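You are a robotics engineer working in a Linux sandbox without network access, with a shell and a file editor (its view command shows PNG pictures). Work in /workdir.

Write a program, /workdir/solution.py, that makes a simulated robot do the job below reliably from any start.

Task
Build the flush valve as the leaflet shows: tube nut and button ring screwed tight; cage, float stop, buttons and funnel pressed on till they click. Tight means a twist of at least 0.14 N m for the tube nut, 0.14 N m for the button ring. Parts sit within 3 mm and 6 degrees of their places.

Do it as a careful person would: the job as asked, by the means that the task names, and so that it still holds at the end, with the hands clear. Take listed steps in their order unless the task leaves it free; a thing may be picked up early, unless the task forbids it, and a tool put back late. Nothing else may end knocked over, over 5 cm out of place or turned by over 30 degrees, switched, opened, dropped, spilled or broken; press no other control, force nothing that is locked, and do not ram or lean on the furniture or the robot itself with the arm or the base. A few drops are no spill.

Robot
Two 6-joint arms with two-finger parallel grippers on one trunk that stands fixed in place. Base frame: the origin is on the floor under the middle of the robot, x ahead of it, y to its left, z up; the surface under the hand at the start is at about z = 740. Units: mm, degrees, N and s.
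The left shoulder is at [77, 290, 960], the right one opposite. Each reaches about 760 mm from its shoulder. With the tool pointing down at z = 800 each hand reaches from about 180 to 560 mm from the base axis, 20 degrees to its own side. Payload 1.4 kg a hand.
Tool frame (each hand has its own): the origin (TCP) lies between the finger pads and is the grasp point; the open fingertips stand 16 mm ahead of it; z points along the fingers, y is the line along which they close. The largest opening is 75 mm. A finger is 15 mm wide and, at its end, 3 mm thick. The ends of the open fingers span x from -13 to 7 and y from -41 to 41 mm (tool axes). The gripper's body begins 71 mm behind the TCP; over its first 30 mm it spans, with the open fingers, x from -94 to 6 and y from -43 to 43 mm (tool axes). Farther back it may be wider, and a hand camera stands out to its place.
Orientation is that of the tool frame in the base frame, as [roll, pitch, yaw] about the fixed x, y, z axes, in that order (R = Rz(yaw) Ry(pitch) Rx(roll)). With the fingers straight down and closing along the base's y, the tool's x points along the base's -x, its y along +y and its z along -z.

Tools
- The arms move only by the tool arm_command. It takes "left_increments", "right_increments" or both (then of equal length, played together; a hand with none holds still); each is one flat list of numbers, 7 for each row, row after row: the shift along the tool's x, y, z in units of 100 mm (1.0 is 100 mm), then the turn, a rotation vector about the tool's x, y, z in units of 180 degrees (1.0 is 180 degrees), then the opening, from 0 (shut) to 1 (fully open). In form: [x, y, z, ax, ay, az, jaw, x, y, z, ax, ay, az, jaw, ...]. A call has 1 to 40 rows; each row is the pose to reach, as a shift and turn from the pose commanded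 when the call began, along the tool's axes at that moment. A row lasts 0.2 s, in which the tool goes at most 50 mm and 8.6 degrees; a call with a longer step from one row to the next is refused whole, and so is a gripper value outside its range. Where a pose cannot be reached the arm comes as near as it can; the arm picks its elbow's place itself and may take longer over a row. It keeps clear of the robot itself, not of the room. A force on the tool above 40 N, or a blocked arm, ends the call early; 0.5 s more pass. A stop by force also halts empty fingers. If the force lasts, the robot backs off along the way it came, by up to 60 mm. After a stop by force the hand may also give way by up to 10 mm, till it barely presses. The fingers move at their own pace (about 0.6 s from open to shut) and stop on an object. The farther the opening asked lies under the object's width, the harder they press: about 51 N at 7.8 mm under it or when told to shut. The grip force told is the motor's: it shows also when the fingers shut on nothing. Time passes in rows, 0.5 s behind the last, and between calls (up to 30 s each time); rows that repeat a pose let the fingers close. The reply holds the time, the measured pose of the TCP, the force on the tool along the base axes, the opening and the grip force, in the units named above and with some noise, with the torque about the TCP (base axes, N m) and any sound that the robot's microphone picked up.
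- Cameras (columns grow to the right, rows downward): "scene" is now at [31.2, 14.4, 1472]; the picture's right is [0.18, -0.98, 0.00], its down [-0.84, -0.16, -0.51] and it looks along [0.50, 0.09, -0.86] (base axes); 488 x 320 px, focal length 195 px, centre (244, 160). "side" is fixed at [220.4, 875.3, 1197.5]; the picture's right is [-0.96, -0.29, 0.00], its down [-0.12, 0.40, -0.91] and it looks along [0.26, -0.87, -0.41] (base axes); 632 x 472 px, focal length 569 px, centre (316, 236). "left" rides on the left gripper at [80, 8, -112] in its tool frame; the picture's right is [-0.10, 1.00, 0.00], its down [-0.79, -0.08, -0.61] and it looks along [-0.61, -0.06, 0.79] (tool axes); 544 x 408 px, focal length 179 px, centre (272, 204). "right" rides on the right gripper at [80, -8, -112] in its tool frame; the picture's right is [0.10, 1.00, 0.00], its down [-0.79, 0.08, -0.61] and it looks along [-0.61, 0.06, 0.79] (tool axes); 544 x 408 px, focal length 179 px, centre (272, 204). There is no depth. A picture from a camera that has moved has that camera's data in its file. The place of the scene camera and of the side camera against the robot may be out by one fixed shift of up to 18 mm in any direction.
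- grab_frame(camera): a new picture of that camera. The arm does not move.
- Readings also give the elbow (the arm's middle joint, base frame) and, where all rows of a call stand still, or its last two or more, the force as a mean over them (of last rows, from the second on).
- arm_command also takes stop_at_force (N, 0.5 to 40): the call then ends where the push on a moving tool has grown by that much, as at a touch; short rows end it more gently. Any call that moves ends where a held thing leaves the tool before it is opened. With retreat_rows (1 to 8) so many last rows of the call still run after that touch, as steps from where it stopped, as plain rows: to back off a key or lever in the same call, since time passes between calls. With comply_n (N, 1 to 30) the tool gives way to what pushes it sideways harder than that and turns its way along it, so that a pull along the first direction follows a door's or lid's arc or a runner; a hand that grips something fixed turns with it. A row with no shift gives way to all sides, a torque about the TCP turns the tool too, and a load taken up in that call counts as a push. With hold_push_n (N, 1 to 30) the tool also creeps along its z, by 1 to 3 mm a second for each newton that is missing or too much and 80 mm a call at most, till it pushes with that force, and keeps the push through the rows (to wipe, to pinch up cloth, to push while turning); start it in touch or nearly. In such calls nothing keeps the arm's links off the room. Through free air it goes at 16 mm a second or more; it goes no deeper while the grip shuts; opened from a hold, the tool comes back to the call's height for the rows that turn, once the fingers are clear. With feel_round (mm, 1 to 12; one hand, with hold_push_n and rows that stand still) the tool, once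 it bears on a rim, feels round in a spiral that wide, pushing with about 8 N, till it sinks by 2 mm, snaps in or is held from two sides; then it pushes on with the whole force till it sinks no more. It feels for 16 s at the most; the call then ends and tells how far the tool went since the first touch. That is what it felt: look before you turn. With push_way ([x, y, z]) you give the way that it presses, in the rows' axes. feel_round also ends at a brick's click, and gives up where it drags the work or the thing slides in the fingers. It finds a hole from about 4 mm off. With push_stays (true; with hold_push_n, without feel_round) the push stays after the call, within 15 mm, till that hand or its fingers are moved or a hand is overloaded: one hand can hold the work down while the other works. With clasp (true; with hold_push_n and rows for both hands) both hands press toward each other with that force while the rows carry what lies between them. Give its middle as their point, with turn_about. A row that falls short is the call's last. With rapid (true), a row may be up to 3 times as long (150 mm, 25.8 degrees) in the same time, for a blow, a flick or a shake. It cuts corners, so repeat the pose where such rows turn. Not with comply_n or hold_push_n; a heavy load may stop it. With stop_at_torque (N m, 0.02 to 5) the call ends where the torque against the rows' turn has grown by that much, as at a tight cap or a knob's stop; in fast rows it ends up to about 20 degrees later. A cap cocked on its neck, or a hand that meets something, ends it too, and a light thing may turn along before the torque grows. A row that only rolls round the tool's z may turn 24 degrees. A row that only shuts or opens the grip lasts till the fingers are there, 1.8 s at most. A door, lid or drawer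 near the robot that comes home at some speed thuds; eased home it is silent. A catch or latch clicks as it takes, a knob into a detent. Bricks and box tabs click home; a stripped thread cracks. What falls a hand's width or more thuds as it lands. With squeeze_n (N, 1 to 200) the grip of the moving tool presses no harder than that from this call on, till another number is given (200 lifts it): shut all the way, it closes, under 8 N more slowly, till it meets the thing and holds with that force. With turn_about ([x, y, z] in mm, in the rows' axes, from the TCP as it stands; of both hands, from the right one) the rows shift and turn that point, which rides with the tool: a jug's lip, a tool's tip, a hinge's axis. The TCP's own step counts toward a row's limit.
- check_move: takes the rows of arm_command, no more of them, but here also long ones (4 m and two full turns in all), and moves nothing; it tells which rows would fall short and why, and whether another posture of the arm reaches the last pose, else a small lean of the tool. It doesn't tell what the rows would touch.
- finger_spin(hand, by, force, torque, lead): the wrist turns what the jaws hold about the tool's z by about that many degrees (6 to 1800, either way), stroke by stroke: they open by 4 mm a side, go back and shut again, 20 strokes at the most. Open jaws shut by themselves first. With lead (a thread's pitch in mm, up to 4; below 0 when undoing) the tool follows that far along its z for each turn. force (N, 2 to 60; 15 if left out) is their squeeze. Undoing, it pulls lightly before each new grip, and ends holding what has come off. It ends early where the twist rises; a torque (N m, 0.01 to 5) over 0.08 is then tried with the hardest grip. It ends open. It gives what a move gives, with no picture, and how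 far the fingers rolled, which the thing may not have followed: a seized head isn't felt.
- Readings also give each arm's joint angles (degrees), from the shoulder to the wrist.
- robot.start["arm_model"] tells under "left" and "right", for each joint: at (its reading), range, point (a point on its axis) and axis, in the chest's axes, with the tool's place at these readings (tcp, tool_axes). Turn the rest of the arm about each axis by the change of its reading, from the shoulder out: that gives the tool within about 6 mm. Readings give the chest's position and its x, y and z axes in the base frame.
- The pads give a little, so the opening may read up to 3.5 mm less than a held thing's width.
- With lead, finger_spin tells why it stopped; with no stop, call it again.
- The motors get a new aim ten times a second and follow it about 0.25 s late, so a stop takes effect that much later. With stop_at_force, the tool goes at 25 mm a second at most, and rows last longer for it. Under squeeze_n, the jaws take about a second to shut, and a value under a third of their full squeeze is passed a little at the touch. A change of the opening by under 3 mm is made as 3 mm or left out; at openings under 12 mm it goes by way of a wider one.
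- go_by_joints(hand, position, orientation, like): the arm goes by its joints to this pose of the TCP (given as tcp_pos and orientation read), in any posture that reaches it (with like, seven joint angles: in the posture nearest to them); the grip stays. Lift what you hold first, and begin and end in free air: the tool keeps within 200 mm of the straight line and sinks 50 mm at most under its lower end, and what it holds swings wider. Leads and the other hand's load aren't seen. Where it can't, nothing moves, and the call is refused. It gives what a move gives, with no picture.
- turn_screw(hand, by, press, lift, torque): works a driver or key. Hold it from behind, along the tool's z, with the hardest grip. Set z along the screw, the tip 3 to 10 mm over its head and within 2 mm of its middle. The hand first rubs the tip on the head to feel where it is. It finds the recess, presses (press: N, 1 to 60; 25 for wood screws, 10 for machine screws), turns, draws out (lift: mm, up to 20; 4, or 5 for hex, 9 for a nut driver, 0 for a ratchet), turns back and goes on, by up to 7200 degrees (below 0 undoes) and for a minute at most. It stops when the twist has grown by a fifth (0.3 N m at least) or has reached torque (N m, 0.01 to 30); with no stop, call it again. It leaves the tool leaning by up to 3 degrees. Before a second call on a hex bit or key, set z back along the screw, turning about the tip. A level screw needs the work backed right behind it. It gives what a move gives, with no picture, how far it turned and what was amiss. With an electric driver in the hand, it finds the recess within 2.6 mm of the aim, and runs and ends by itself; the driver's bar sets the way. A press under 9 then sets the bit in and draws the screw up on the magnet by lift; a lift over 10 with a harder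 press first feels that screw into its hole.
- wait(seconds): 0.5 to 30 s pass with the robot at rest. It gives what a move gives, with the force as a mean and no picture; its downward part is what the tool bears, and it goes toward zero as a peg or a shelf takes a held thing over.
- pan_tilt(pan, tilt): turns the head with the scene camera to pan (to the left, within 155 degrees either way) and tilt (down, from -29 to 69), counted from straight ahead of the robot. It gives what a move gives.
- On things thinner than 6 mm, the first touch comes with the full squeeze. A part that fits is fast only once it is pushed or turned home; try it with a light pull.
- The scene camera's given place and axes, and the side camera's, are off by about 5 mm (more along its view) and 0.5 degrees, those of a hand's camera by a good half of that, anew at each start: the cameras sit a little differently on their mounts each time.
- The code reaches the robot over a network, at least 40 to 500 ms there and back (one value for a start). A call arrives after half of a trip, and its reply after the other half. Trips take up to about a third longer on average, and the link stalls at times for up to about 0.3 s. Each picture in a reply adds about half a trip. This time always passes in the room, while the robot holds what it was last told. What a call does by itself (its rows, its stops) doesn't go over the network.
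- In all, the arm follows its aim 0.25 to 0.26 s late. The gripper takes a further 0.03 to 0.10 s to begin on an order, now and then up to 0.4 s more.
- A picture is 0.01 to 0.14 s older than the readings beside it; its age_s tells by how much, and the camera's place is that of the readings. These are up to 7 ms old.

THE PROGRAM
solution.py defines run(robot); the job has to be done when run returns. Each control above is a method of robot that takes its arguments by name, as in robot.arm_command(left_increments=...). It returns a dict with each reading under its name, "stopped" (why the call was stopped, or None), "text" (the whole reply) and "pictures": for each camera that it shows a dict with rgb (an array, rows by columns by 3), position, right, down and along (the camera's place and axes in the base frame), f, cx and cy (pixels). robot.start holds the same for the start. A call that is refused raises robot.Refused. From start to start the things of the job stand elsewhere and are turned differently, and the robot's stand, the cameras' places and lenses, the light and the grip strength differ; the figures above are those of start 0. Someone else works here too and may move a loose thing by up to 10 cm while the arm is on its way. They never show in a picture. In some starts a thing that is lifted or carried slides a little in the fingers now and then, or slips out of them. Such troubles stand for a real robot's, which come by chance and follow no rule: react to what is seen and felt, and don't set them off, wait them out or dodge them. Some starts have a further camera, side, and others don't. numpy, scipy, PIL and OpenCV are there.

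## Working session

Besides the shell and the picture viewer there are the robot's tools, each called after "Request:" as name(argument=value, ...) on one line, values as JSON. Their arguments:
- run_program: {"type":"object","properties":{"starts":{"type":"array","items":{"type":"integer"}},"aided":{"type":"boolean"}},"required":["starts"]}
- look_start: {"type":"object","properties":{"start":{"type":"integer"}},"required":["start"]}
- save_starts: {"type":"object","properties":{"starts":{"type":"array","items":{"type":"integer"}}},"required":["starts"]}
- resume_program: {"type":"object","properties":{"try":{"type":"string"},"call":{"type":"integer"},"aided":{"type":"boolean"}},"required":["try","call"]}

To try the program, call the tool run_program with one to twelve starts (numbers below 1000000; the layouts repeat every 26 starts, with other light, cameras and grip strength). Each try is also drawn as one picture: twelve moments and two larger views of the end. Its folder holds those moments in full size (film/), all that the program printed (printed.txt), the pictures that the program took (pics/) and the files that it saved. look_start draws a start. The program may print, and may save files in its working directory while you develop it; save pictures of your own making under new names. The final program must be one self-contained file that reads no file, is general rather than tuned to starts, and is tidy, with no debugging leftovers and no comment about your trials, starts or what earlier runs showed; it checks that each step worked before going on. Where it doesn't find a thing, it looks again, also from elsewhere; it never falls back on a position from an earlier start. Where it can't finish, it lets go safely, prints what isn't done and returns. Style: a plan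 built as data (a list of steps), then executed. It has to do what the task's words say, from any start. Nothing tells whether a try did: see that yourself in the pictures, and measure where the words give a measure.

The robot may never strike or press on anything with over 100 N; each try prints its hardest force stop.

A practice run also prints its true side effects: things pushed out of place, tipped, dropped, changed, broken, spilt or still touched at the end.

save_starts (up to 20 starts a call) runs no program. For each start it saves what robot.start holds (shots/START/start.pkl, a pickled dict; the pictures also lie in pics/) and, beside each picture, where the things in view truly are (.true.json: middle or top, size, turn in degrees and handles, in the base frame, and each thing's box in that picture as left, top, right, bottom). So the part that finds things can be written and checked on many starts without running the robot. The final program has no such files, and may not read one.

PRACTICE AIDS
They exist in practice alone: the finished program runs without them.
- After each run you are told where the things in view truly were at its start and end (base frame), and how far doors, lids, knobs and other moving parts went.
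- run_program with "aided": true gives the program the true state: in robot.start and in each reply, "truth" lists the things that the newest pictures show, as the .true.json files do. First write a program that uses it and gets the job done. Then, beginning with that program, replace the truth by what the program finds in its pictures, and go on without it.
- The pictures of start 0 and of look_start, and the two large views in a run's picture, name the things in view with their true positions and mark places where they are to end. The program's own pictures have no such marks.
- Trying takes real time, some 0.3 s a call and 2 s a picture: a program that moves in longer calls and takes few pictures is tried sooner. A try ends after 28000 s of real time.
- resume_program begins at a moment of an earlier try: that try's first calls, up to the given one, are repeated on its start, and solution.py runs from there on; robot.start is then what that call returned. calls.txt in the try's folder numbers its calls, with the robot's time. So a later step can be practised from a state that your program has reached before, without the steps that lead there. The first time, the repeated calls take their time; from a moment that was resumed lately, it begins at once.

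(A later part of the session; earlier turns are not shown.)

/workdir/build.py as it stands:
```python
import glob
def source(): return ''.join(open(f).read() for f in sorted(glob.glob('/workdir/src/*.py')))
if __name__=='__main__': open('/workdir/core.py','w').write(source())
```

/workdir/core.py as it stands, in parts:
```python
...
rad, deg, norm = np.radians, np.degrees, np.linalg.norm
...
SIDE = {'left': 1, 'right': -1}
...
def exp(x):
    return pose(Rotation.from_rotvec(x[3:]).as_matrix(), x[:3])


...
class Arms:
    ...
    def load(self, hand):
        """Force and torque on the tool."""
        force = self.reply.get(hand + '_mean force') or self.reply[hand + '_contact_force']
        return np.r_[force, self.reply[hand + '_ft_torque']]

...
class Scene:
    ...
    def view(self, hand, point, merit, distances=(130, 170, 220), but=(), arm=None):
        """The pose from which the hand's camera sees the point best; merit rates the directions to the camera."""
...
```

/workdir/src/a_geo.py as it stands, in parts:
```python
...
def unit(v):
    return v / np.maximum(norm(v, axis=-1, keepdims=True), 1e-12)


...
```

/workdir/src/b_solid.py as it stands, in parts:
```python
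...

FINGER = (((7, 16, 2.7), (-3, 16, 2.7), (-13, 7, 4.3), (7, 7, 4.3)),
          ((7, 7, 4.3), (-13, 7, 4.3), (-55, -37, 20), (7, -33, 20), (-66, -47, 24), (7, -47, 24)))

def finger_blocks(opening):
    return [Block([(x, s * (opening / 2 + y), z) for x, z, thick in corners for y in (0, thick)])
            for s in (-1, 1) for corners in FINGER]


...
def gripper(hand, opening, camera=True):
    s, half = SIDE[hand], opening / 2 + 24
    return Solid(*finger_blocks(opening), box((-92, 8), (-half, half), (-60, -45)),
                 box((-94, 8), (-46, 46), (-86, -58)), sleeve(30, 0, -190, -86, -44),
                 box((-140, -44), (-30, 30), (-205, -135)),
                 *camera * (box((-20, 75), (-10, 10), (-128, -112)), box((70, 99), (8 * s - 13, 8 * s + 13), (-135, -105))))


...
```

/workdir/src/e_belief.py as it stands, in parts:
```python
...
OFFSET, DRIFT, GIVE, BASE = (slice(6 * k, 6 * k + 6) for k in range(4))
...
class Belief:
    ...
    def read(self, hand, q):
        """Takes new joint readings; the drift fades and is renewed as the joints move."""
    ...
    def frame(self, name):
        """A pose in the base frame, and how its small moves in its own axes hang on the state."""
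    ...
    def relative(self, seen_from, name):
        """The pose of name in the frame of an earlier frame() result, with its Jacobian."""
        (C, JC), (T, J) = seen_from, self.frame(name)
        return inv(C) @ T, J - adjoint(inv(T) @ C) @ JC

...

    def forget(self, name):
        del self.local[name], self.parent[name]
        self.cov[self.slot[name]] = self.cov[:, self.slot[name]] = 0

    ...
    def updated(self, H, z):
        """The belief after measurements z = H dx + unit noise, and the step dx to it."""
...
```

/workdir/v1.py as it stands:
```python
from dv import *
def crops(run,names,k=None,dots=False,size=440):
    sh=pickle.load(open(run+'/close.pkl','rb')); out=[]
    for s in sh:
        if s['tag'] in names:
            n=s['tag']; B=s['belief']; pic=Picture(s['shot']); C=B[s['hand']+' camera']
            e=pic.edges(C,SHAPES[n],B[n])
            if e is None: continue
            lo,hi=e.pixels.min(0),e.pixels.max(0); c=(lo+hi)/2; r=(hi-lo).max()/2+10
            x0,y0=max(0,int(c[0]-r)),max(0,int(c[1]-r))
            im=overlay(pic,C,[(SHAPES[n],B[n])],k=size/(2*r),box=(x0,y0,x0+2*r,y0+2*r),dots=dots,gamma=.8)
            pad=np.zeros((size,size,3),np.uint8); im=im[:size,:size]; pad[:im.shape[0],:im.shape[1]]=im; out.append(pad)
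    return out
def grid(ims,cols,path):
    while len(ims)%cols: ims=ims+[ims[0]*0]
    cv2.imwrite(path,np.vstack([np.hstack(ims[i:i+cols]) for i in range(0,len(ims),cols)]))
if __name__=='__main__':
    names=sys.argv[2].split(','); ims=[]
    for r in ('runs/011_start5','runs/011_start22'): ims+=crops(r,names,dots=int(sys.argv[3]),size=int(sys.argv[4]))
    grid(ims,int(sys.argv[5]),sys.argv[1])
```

View /workdir/v/a.png

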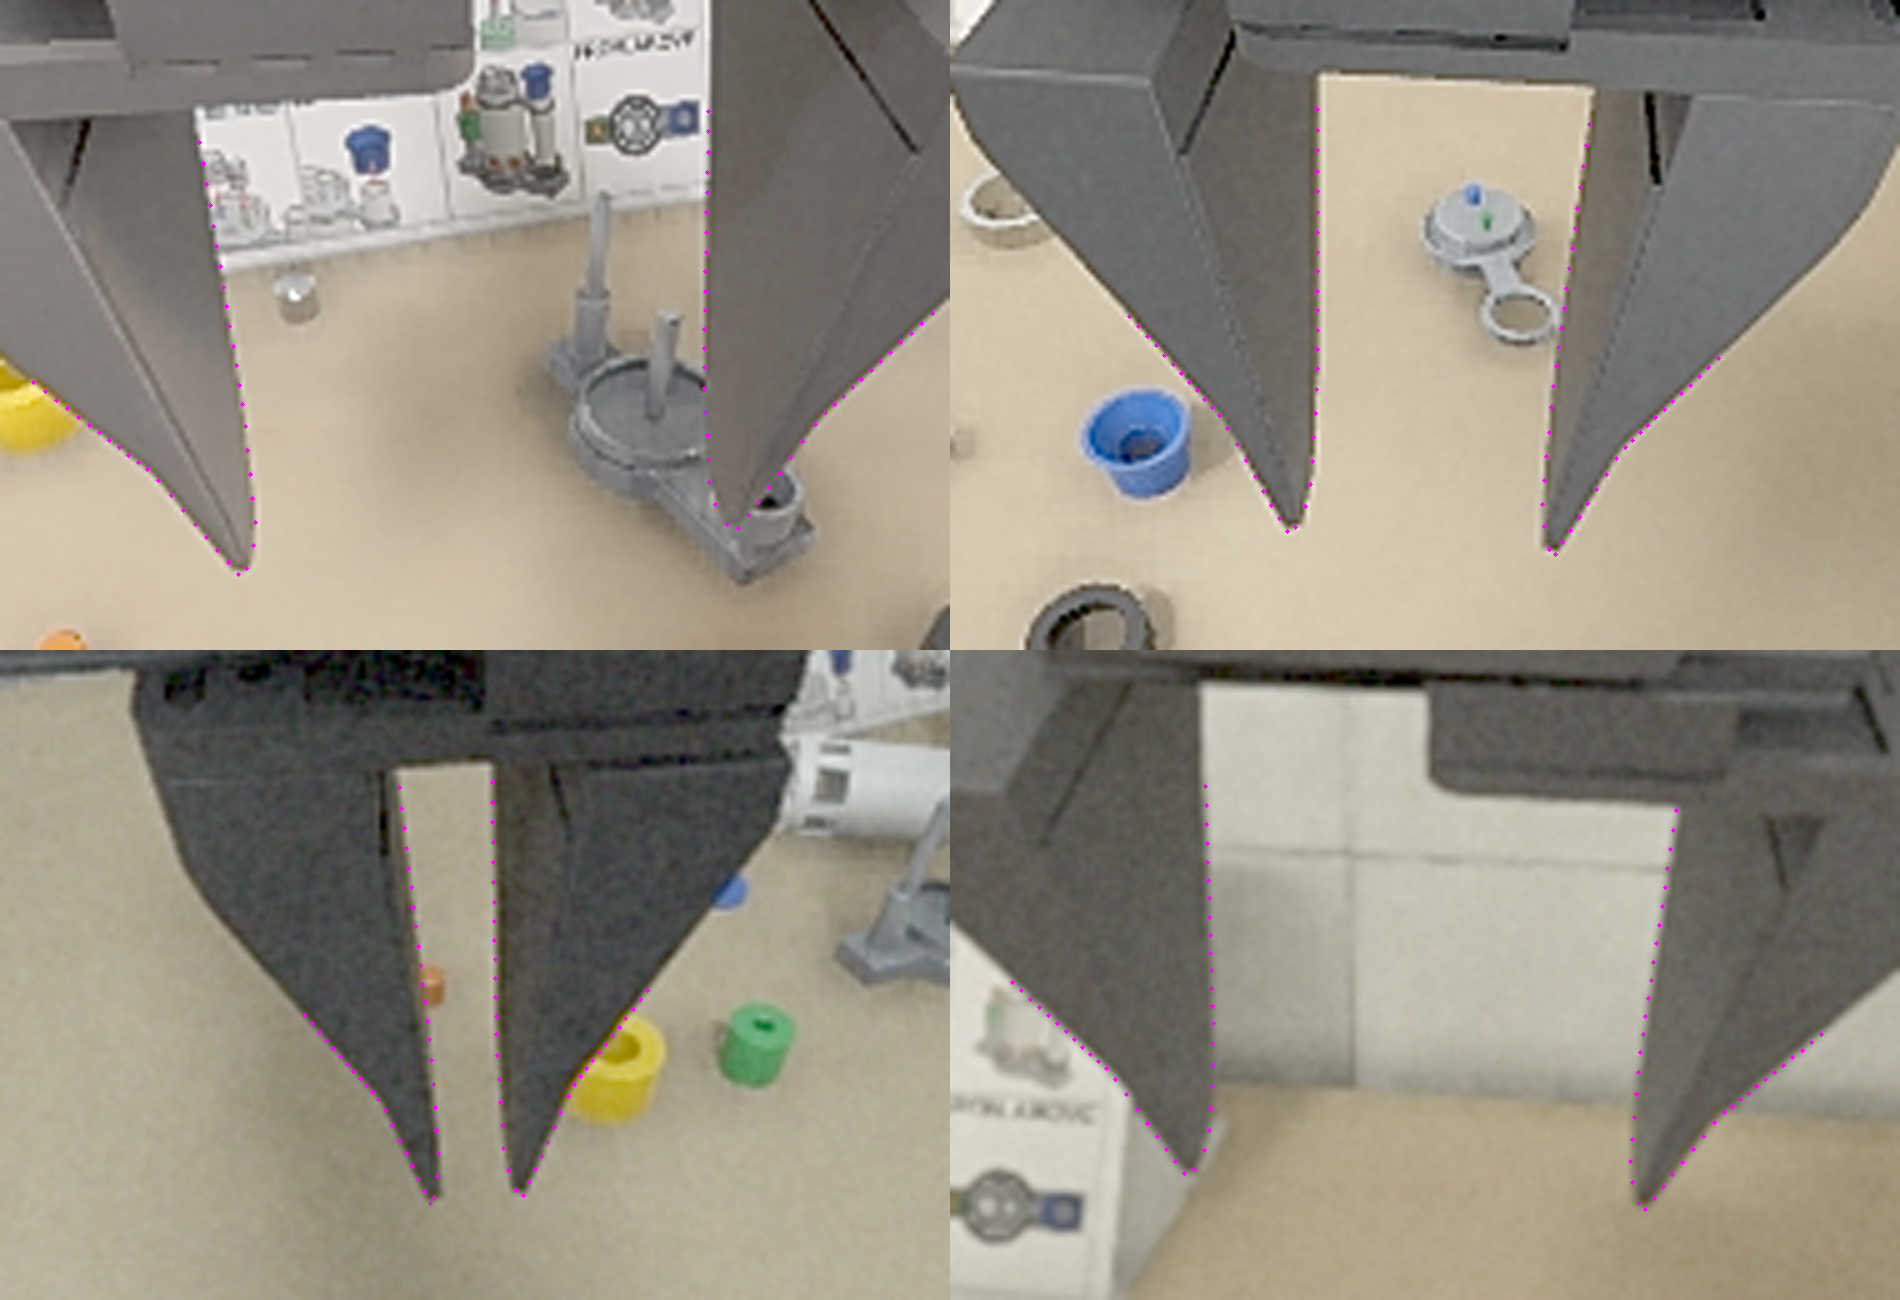

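```bash
cd /workdir
python3 - <<'E'
s=open('src/b_solid.py').read()
a=s.index("FINGER = ((("); b=s.index("def finger_blocks")
s=s[:a]+'''FINGER = (((7.3, 16, 2.4), (-2, 16, 2.4), (-13, 6, 4.3), (-30, -12.8, 7.8), (7, -12.8, 7.8)),
          ((7, -12.8, 7.8), (-30, -12.8, 7.8), (-66, -47, 22), (7, -47, 22)))


class Fingers:
    """The outline of both fingers as the hand's own camera sees it; it tells how the camera sits on its mount."""
    LINE = np.array([(-43.95, 1.98, -30), (-15.04, 0.07, 2.39), (-0.78, 0.08, 16), (7.42, 1.77, 16), (6.56, 7.8, -12.79),
                     (7.05, 15.79, -33)])

    def __init__(self, opening):
        rows = [np.r_[a + (b - a) * (k + 0.5) / count + [0, opening / 2, 0], unit(b - a), outward, norm(b - a) / count]
                for a, b, count, outward in zip(self.LINE, self.LINE[1:], (14, 5, 2, 8, 12),
                                                ((0, -1, 0), (0, -1, 0), (1, 0, 1), (0, 1, 0), (0, 1, 0)))
                for k in range(count)]
        self.rows = np.vstack([rows, rows * np.r_[np.tile([1, -1, 1], 3), 1]])

    def edges(self, eye):
        return self.rows[:, :3], self.rows[:, 3:6], self.rows[:, 6:9], self.rows[:, 9], self.rows[:, 9] > 0

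    def hides(self, P, eye):
        return np.zeros(len(P), bool)


'''+s[b:]
s=s.replace("s, half = SIDE[hand], opening / 2 + 24","s, half = SIDE[hand], opening / 2 + 23")
open('src/b_solid.py','w').write(s)

s=open('src/e_belief.py').read()
s=s.replace('''    def forget(self, name):''','''    def attach(self, name, parent):
        """Hangs a pose on another parent without changing what is known."""
        local, J = self.relative(self.frame(parent), name)
        self.cov[self.slot[name]] = J @ self.cov
        self.cov[:, self.slot[name]] = self.cov @ J.T
        self.parent[name], self.local[name] = parent, local

    def pin(self, name, misfit, sigma):
        """Takes in that misfit(pose in the parent's frame) is zero within sigma."""
        local, sigma = self.local[name], np.asarray(sigma, float)
        H = np.zeros((len(sigma), len(self.cov)))
        H[:, self.slot[name]] = np.transpose([misfit(local @ exp(1e-4 * e)) - misfit(local) for e in np.eye(6)]) / 1e-4
        self.become(self.updated(H / sigma[:, None], -misfit(local) / sigma)[0])

    def become(self, other):
        vars(self).update(vars(other))

    def forget(self, name):''')
open('src/e_belief.py','w').write(s)
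E
python3 - <<'E'
from dv import *
for s in (5,22):
    B=pickle.load(open(f'runs/011_start{s}/close.pkl','rb'))[-1]['belief']
    for h in SIDE: e=B.errors[h]; print(s,h,e[OFFSET],e[GIVE],e[BASE][:3],deg(e[BASE][3:]))
# gripper hull check: other hand seen in pictures
from v1 import grid
D=pickle.load(open('runs/011_start5/close.pkl','rb')); print([(i,x['tag'],x['hand']) for i,x in enumerate(D)])
E
ls runs; ls runs/007_start1 runs/007_start1/pics | head -60
```

```text
5 left [-0.43  0.59 -0.02  2.19 -2.07 -1.8 ] [ 0.    0.11 -0.11  0.49 -0.06  0.  ] [ 7.99  2.3  -2.22] [-0.04 -0.99  0.11]
5 right [-0.24  0.93 -0.18 -0.8  -1.31  0.73] [ 0.    0.02  0.2   0.36  0.87 -0.  ] [-1.33 -2.79  1.56] [-0.12 -1.03 -0.06]
22 left [ 0.07  1.02 -0.52 -1.79  0.05  2.68] [ 0.   -0.04  0.14  0.3   0.7  -0.  ] [-8.5   3.44  2.15] [-0.04 -0.78 -0.02]
22 right [ 0.02 -0.57  0.46 -1.06  0.82  0.42] [ 0.    0.18 -0.12  0.42  0.45 -0.  ] [-3.93  0.93 -1.14] [ 0.21 -0.6   0.01]
[(0, 'survey', 'left'), (1, 'survey', 'left'), (2, 'survey', 'left'), (3, 'survey', 'left'), (4, 'foot', 'left'), (5, 'foot', 'left'), (6, 'foot', 'left'), (7, 'foot', 'left'), (8, 'seal', 'left'), (9, 'seal', 'left'), (10, 'piston', 'left'), (11, 'piston', 'left'), (12, 'cage', 'left'), (13, 'cage', 'left'), (14, 'button ring', 'left'), (15, 'button ring', 'left'), (16, 'survey', 'right'), (17, 'survey', 'right'), (18, 'survey', 'right'), (19, 'survey', 'right'), (20, 'foot', 'right'), (21, 'foot', 'right'), (22, 'foot', 'right'), (23, 'foot', 'right'), (24, 'tube', 'right'), (25, 'tube', 'right'), (26, 'nut', 'right'), (27, 'nut', 'right'), (28, 'cover', 'right'), (29, 'cover', 'right'), (30, 'cover', 'right'), (31, 'cover', 'right'), (32, 'small button', 'right'), (33, 'small button', 'right'), (34, 'funnel', 'right'),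 (35, 'funnel', 'right')]
002_start1
004_start1
005_start1
006_start1
007_start1
008_start0
008_start10
008_start3
008_start8
009_start12
009_start13
009_start14
009_start17
009_start19
009_start23
009_start24
009_start28
009_start5
009_start6
010_start5
011_start22
011_start5
runs/007_start1:
calls.txt
film
film.png
log.txt
pics
printed.txt
shots.pkl
solution.py

runs/007_start1/pics:
000_left.json
000_left.png
000_right.json
000_right.png
000_scene.json
000_scene.png
000_side.json
000_side.png
007_left.json
007_left.png
011_left.json
011_left.png
014_left.json
014_left.png
020_right.json
020_right.png
022_right.json
022_right.png
025_right.json
025_right.png
039_left.json
039_left.png
044_left.json
044_left.png
046_left.json
046_left.png
052_right.json
052_right.png
054_right.json
054_right.png
057_right.json
057_right.png
071_right.json
071_right.png
075_right.json
075_right.png
078_right.json
078_right.png
083_left.json
083_left.png
085_left.json
085_left.png
088_left.json
088_left.png
101_right.json
101_right.png
105_right.json
105_right.png
107_right.json
```

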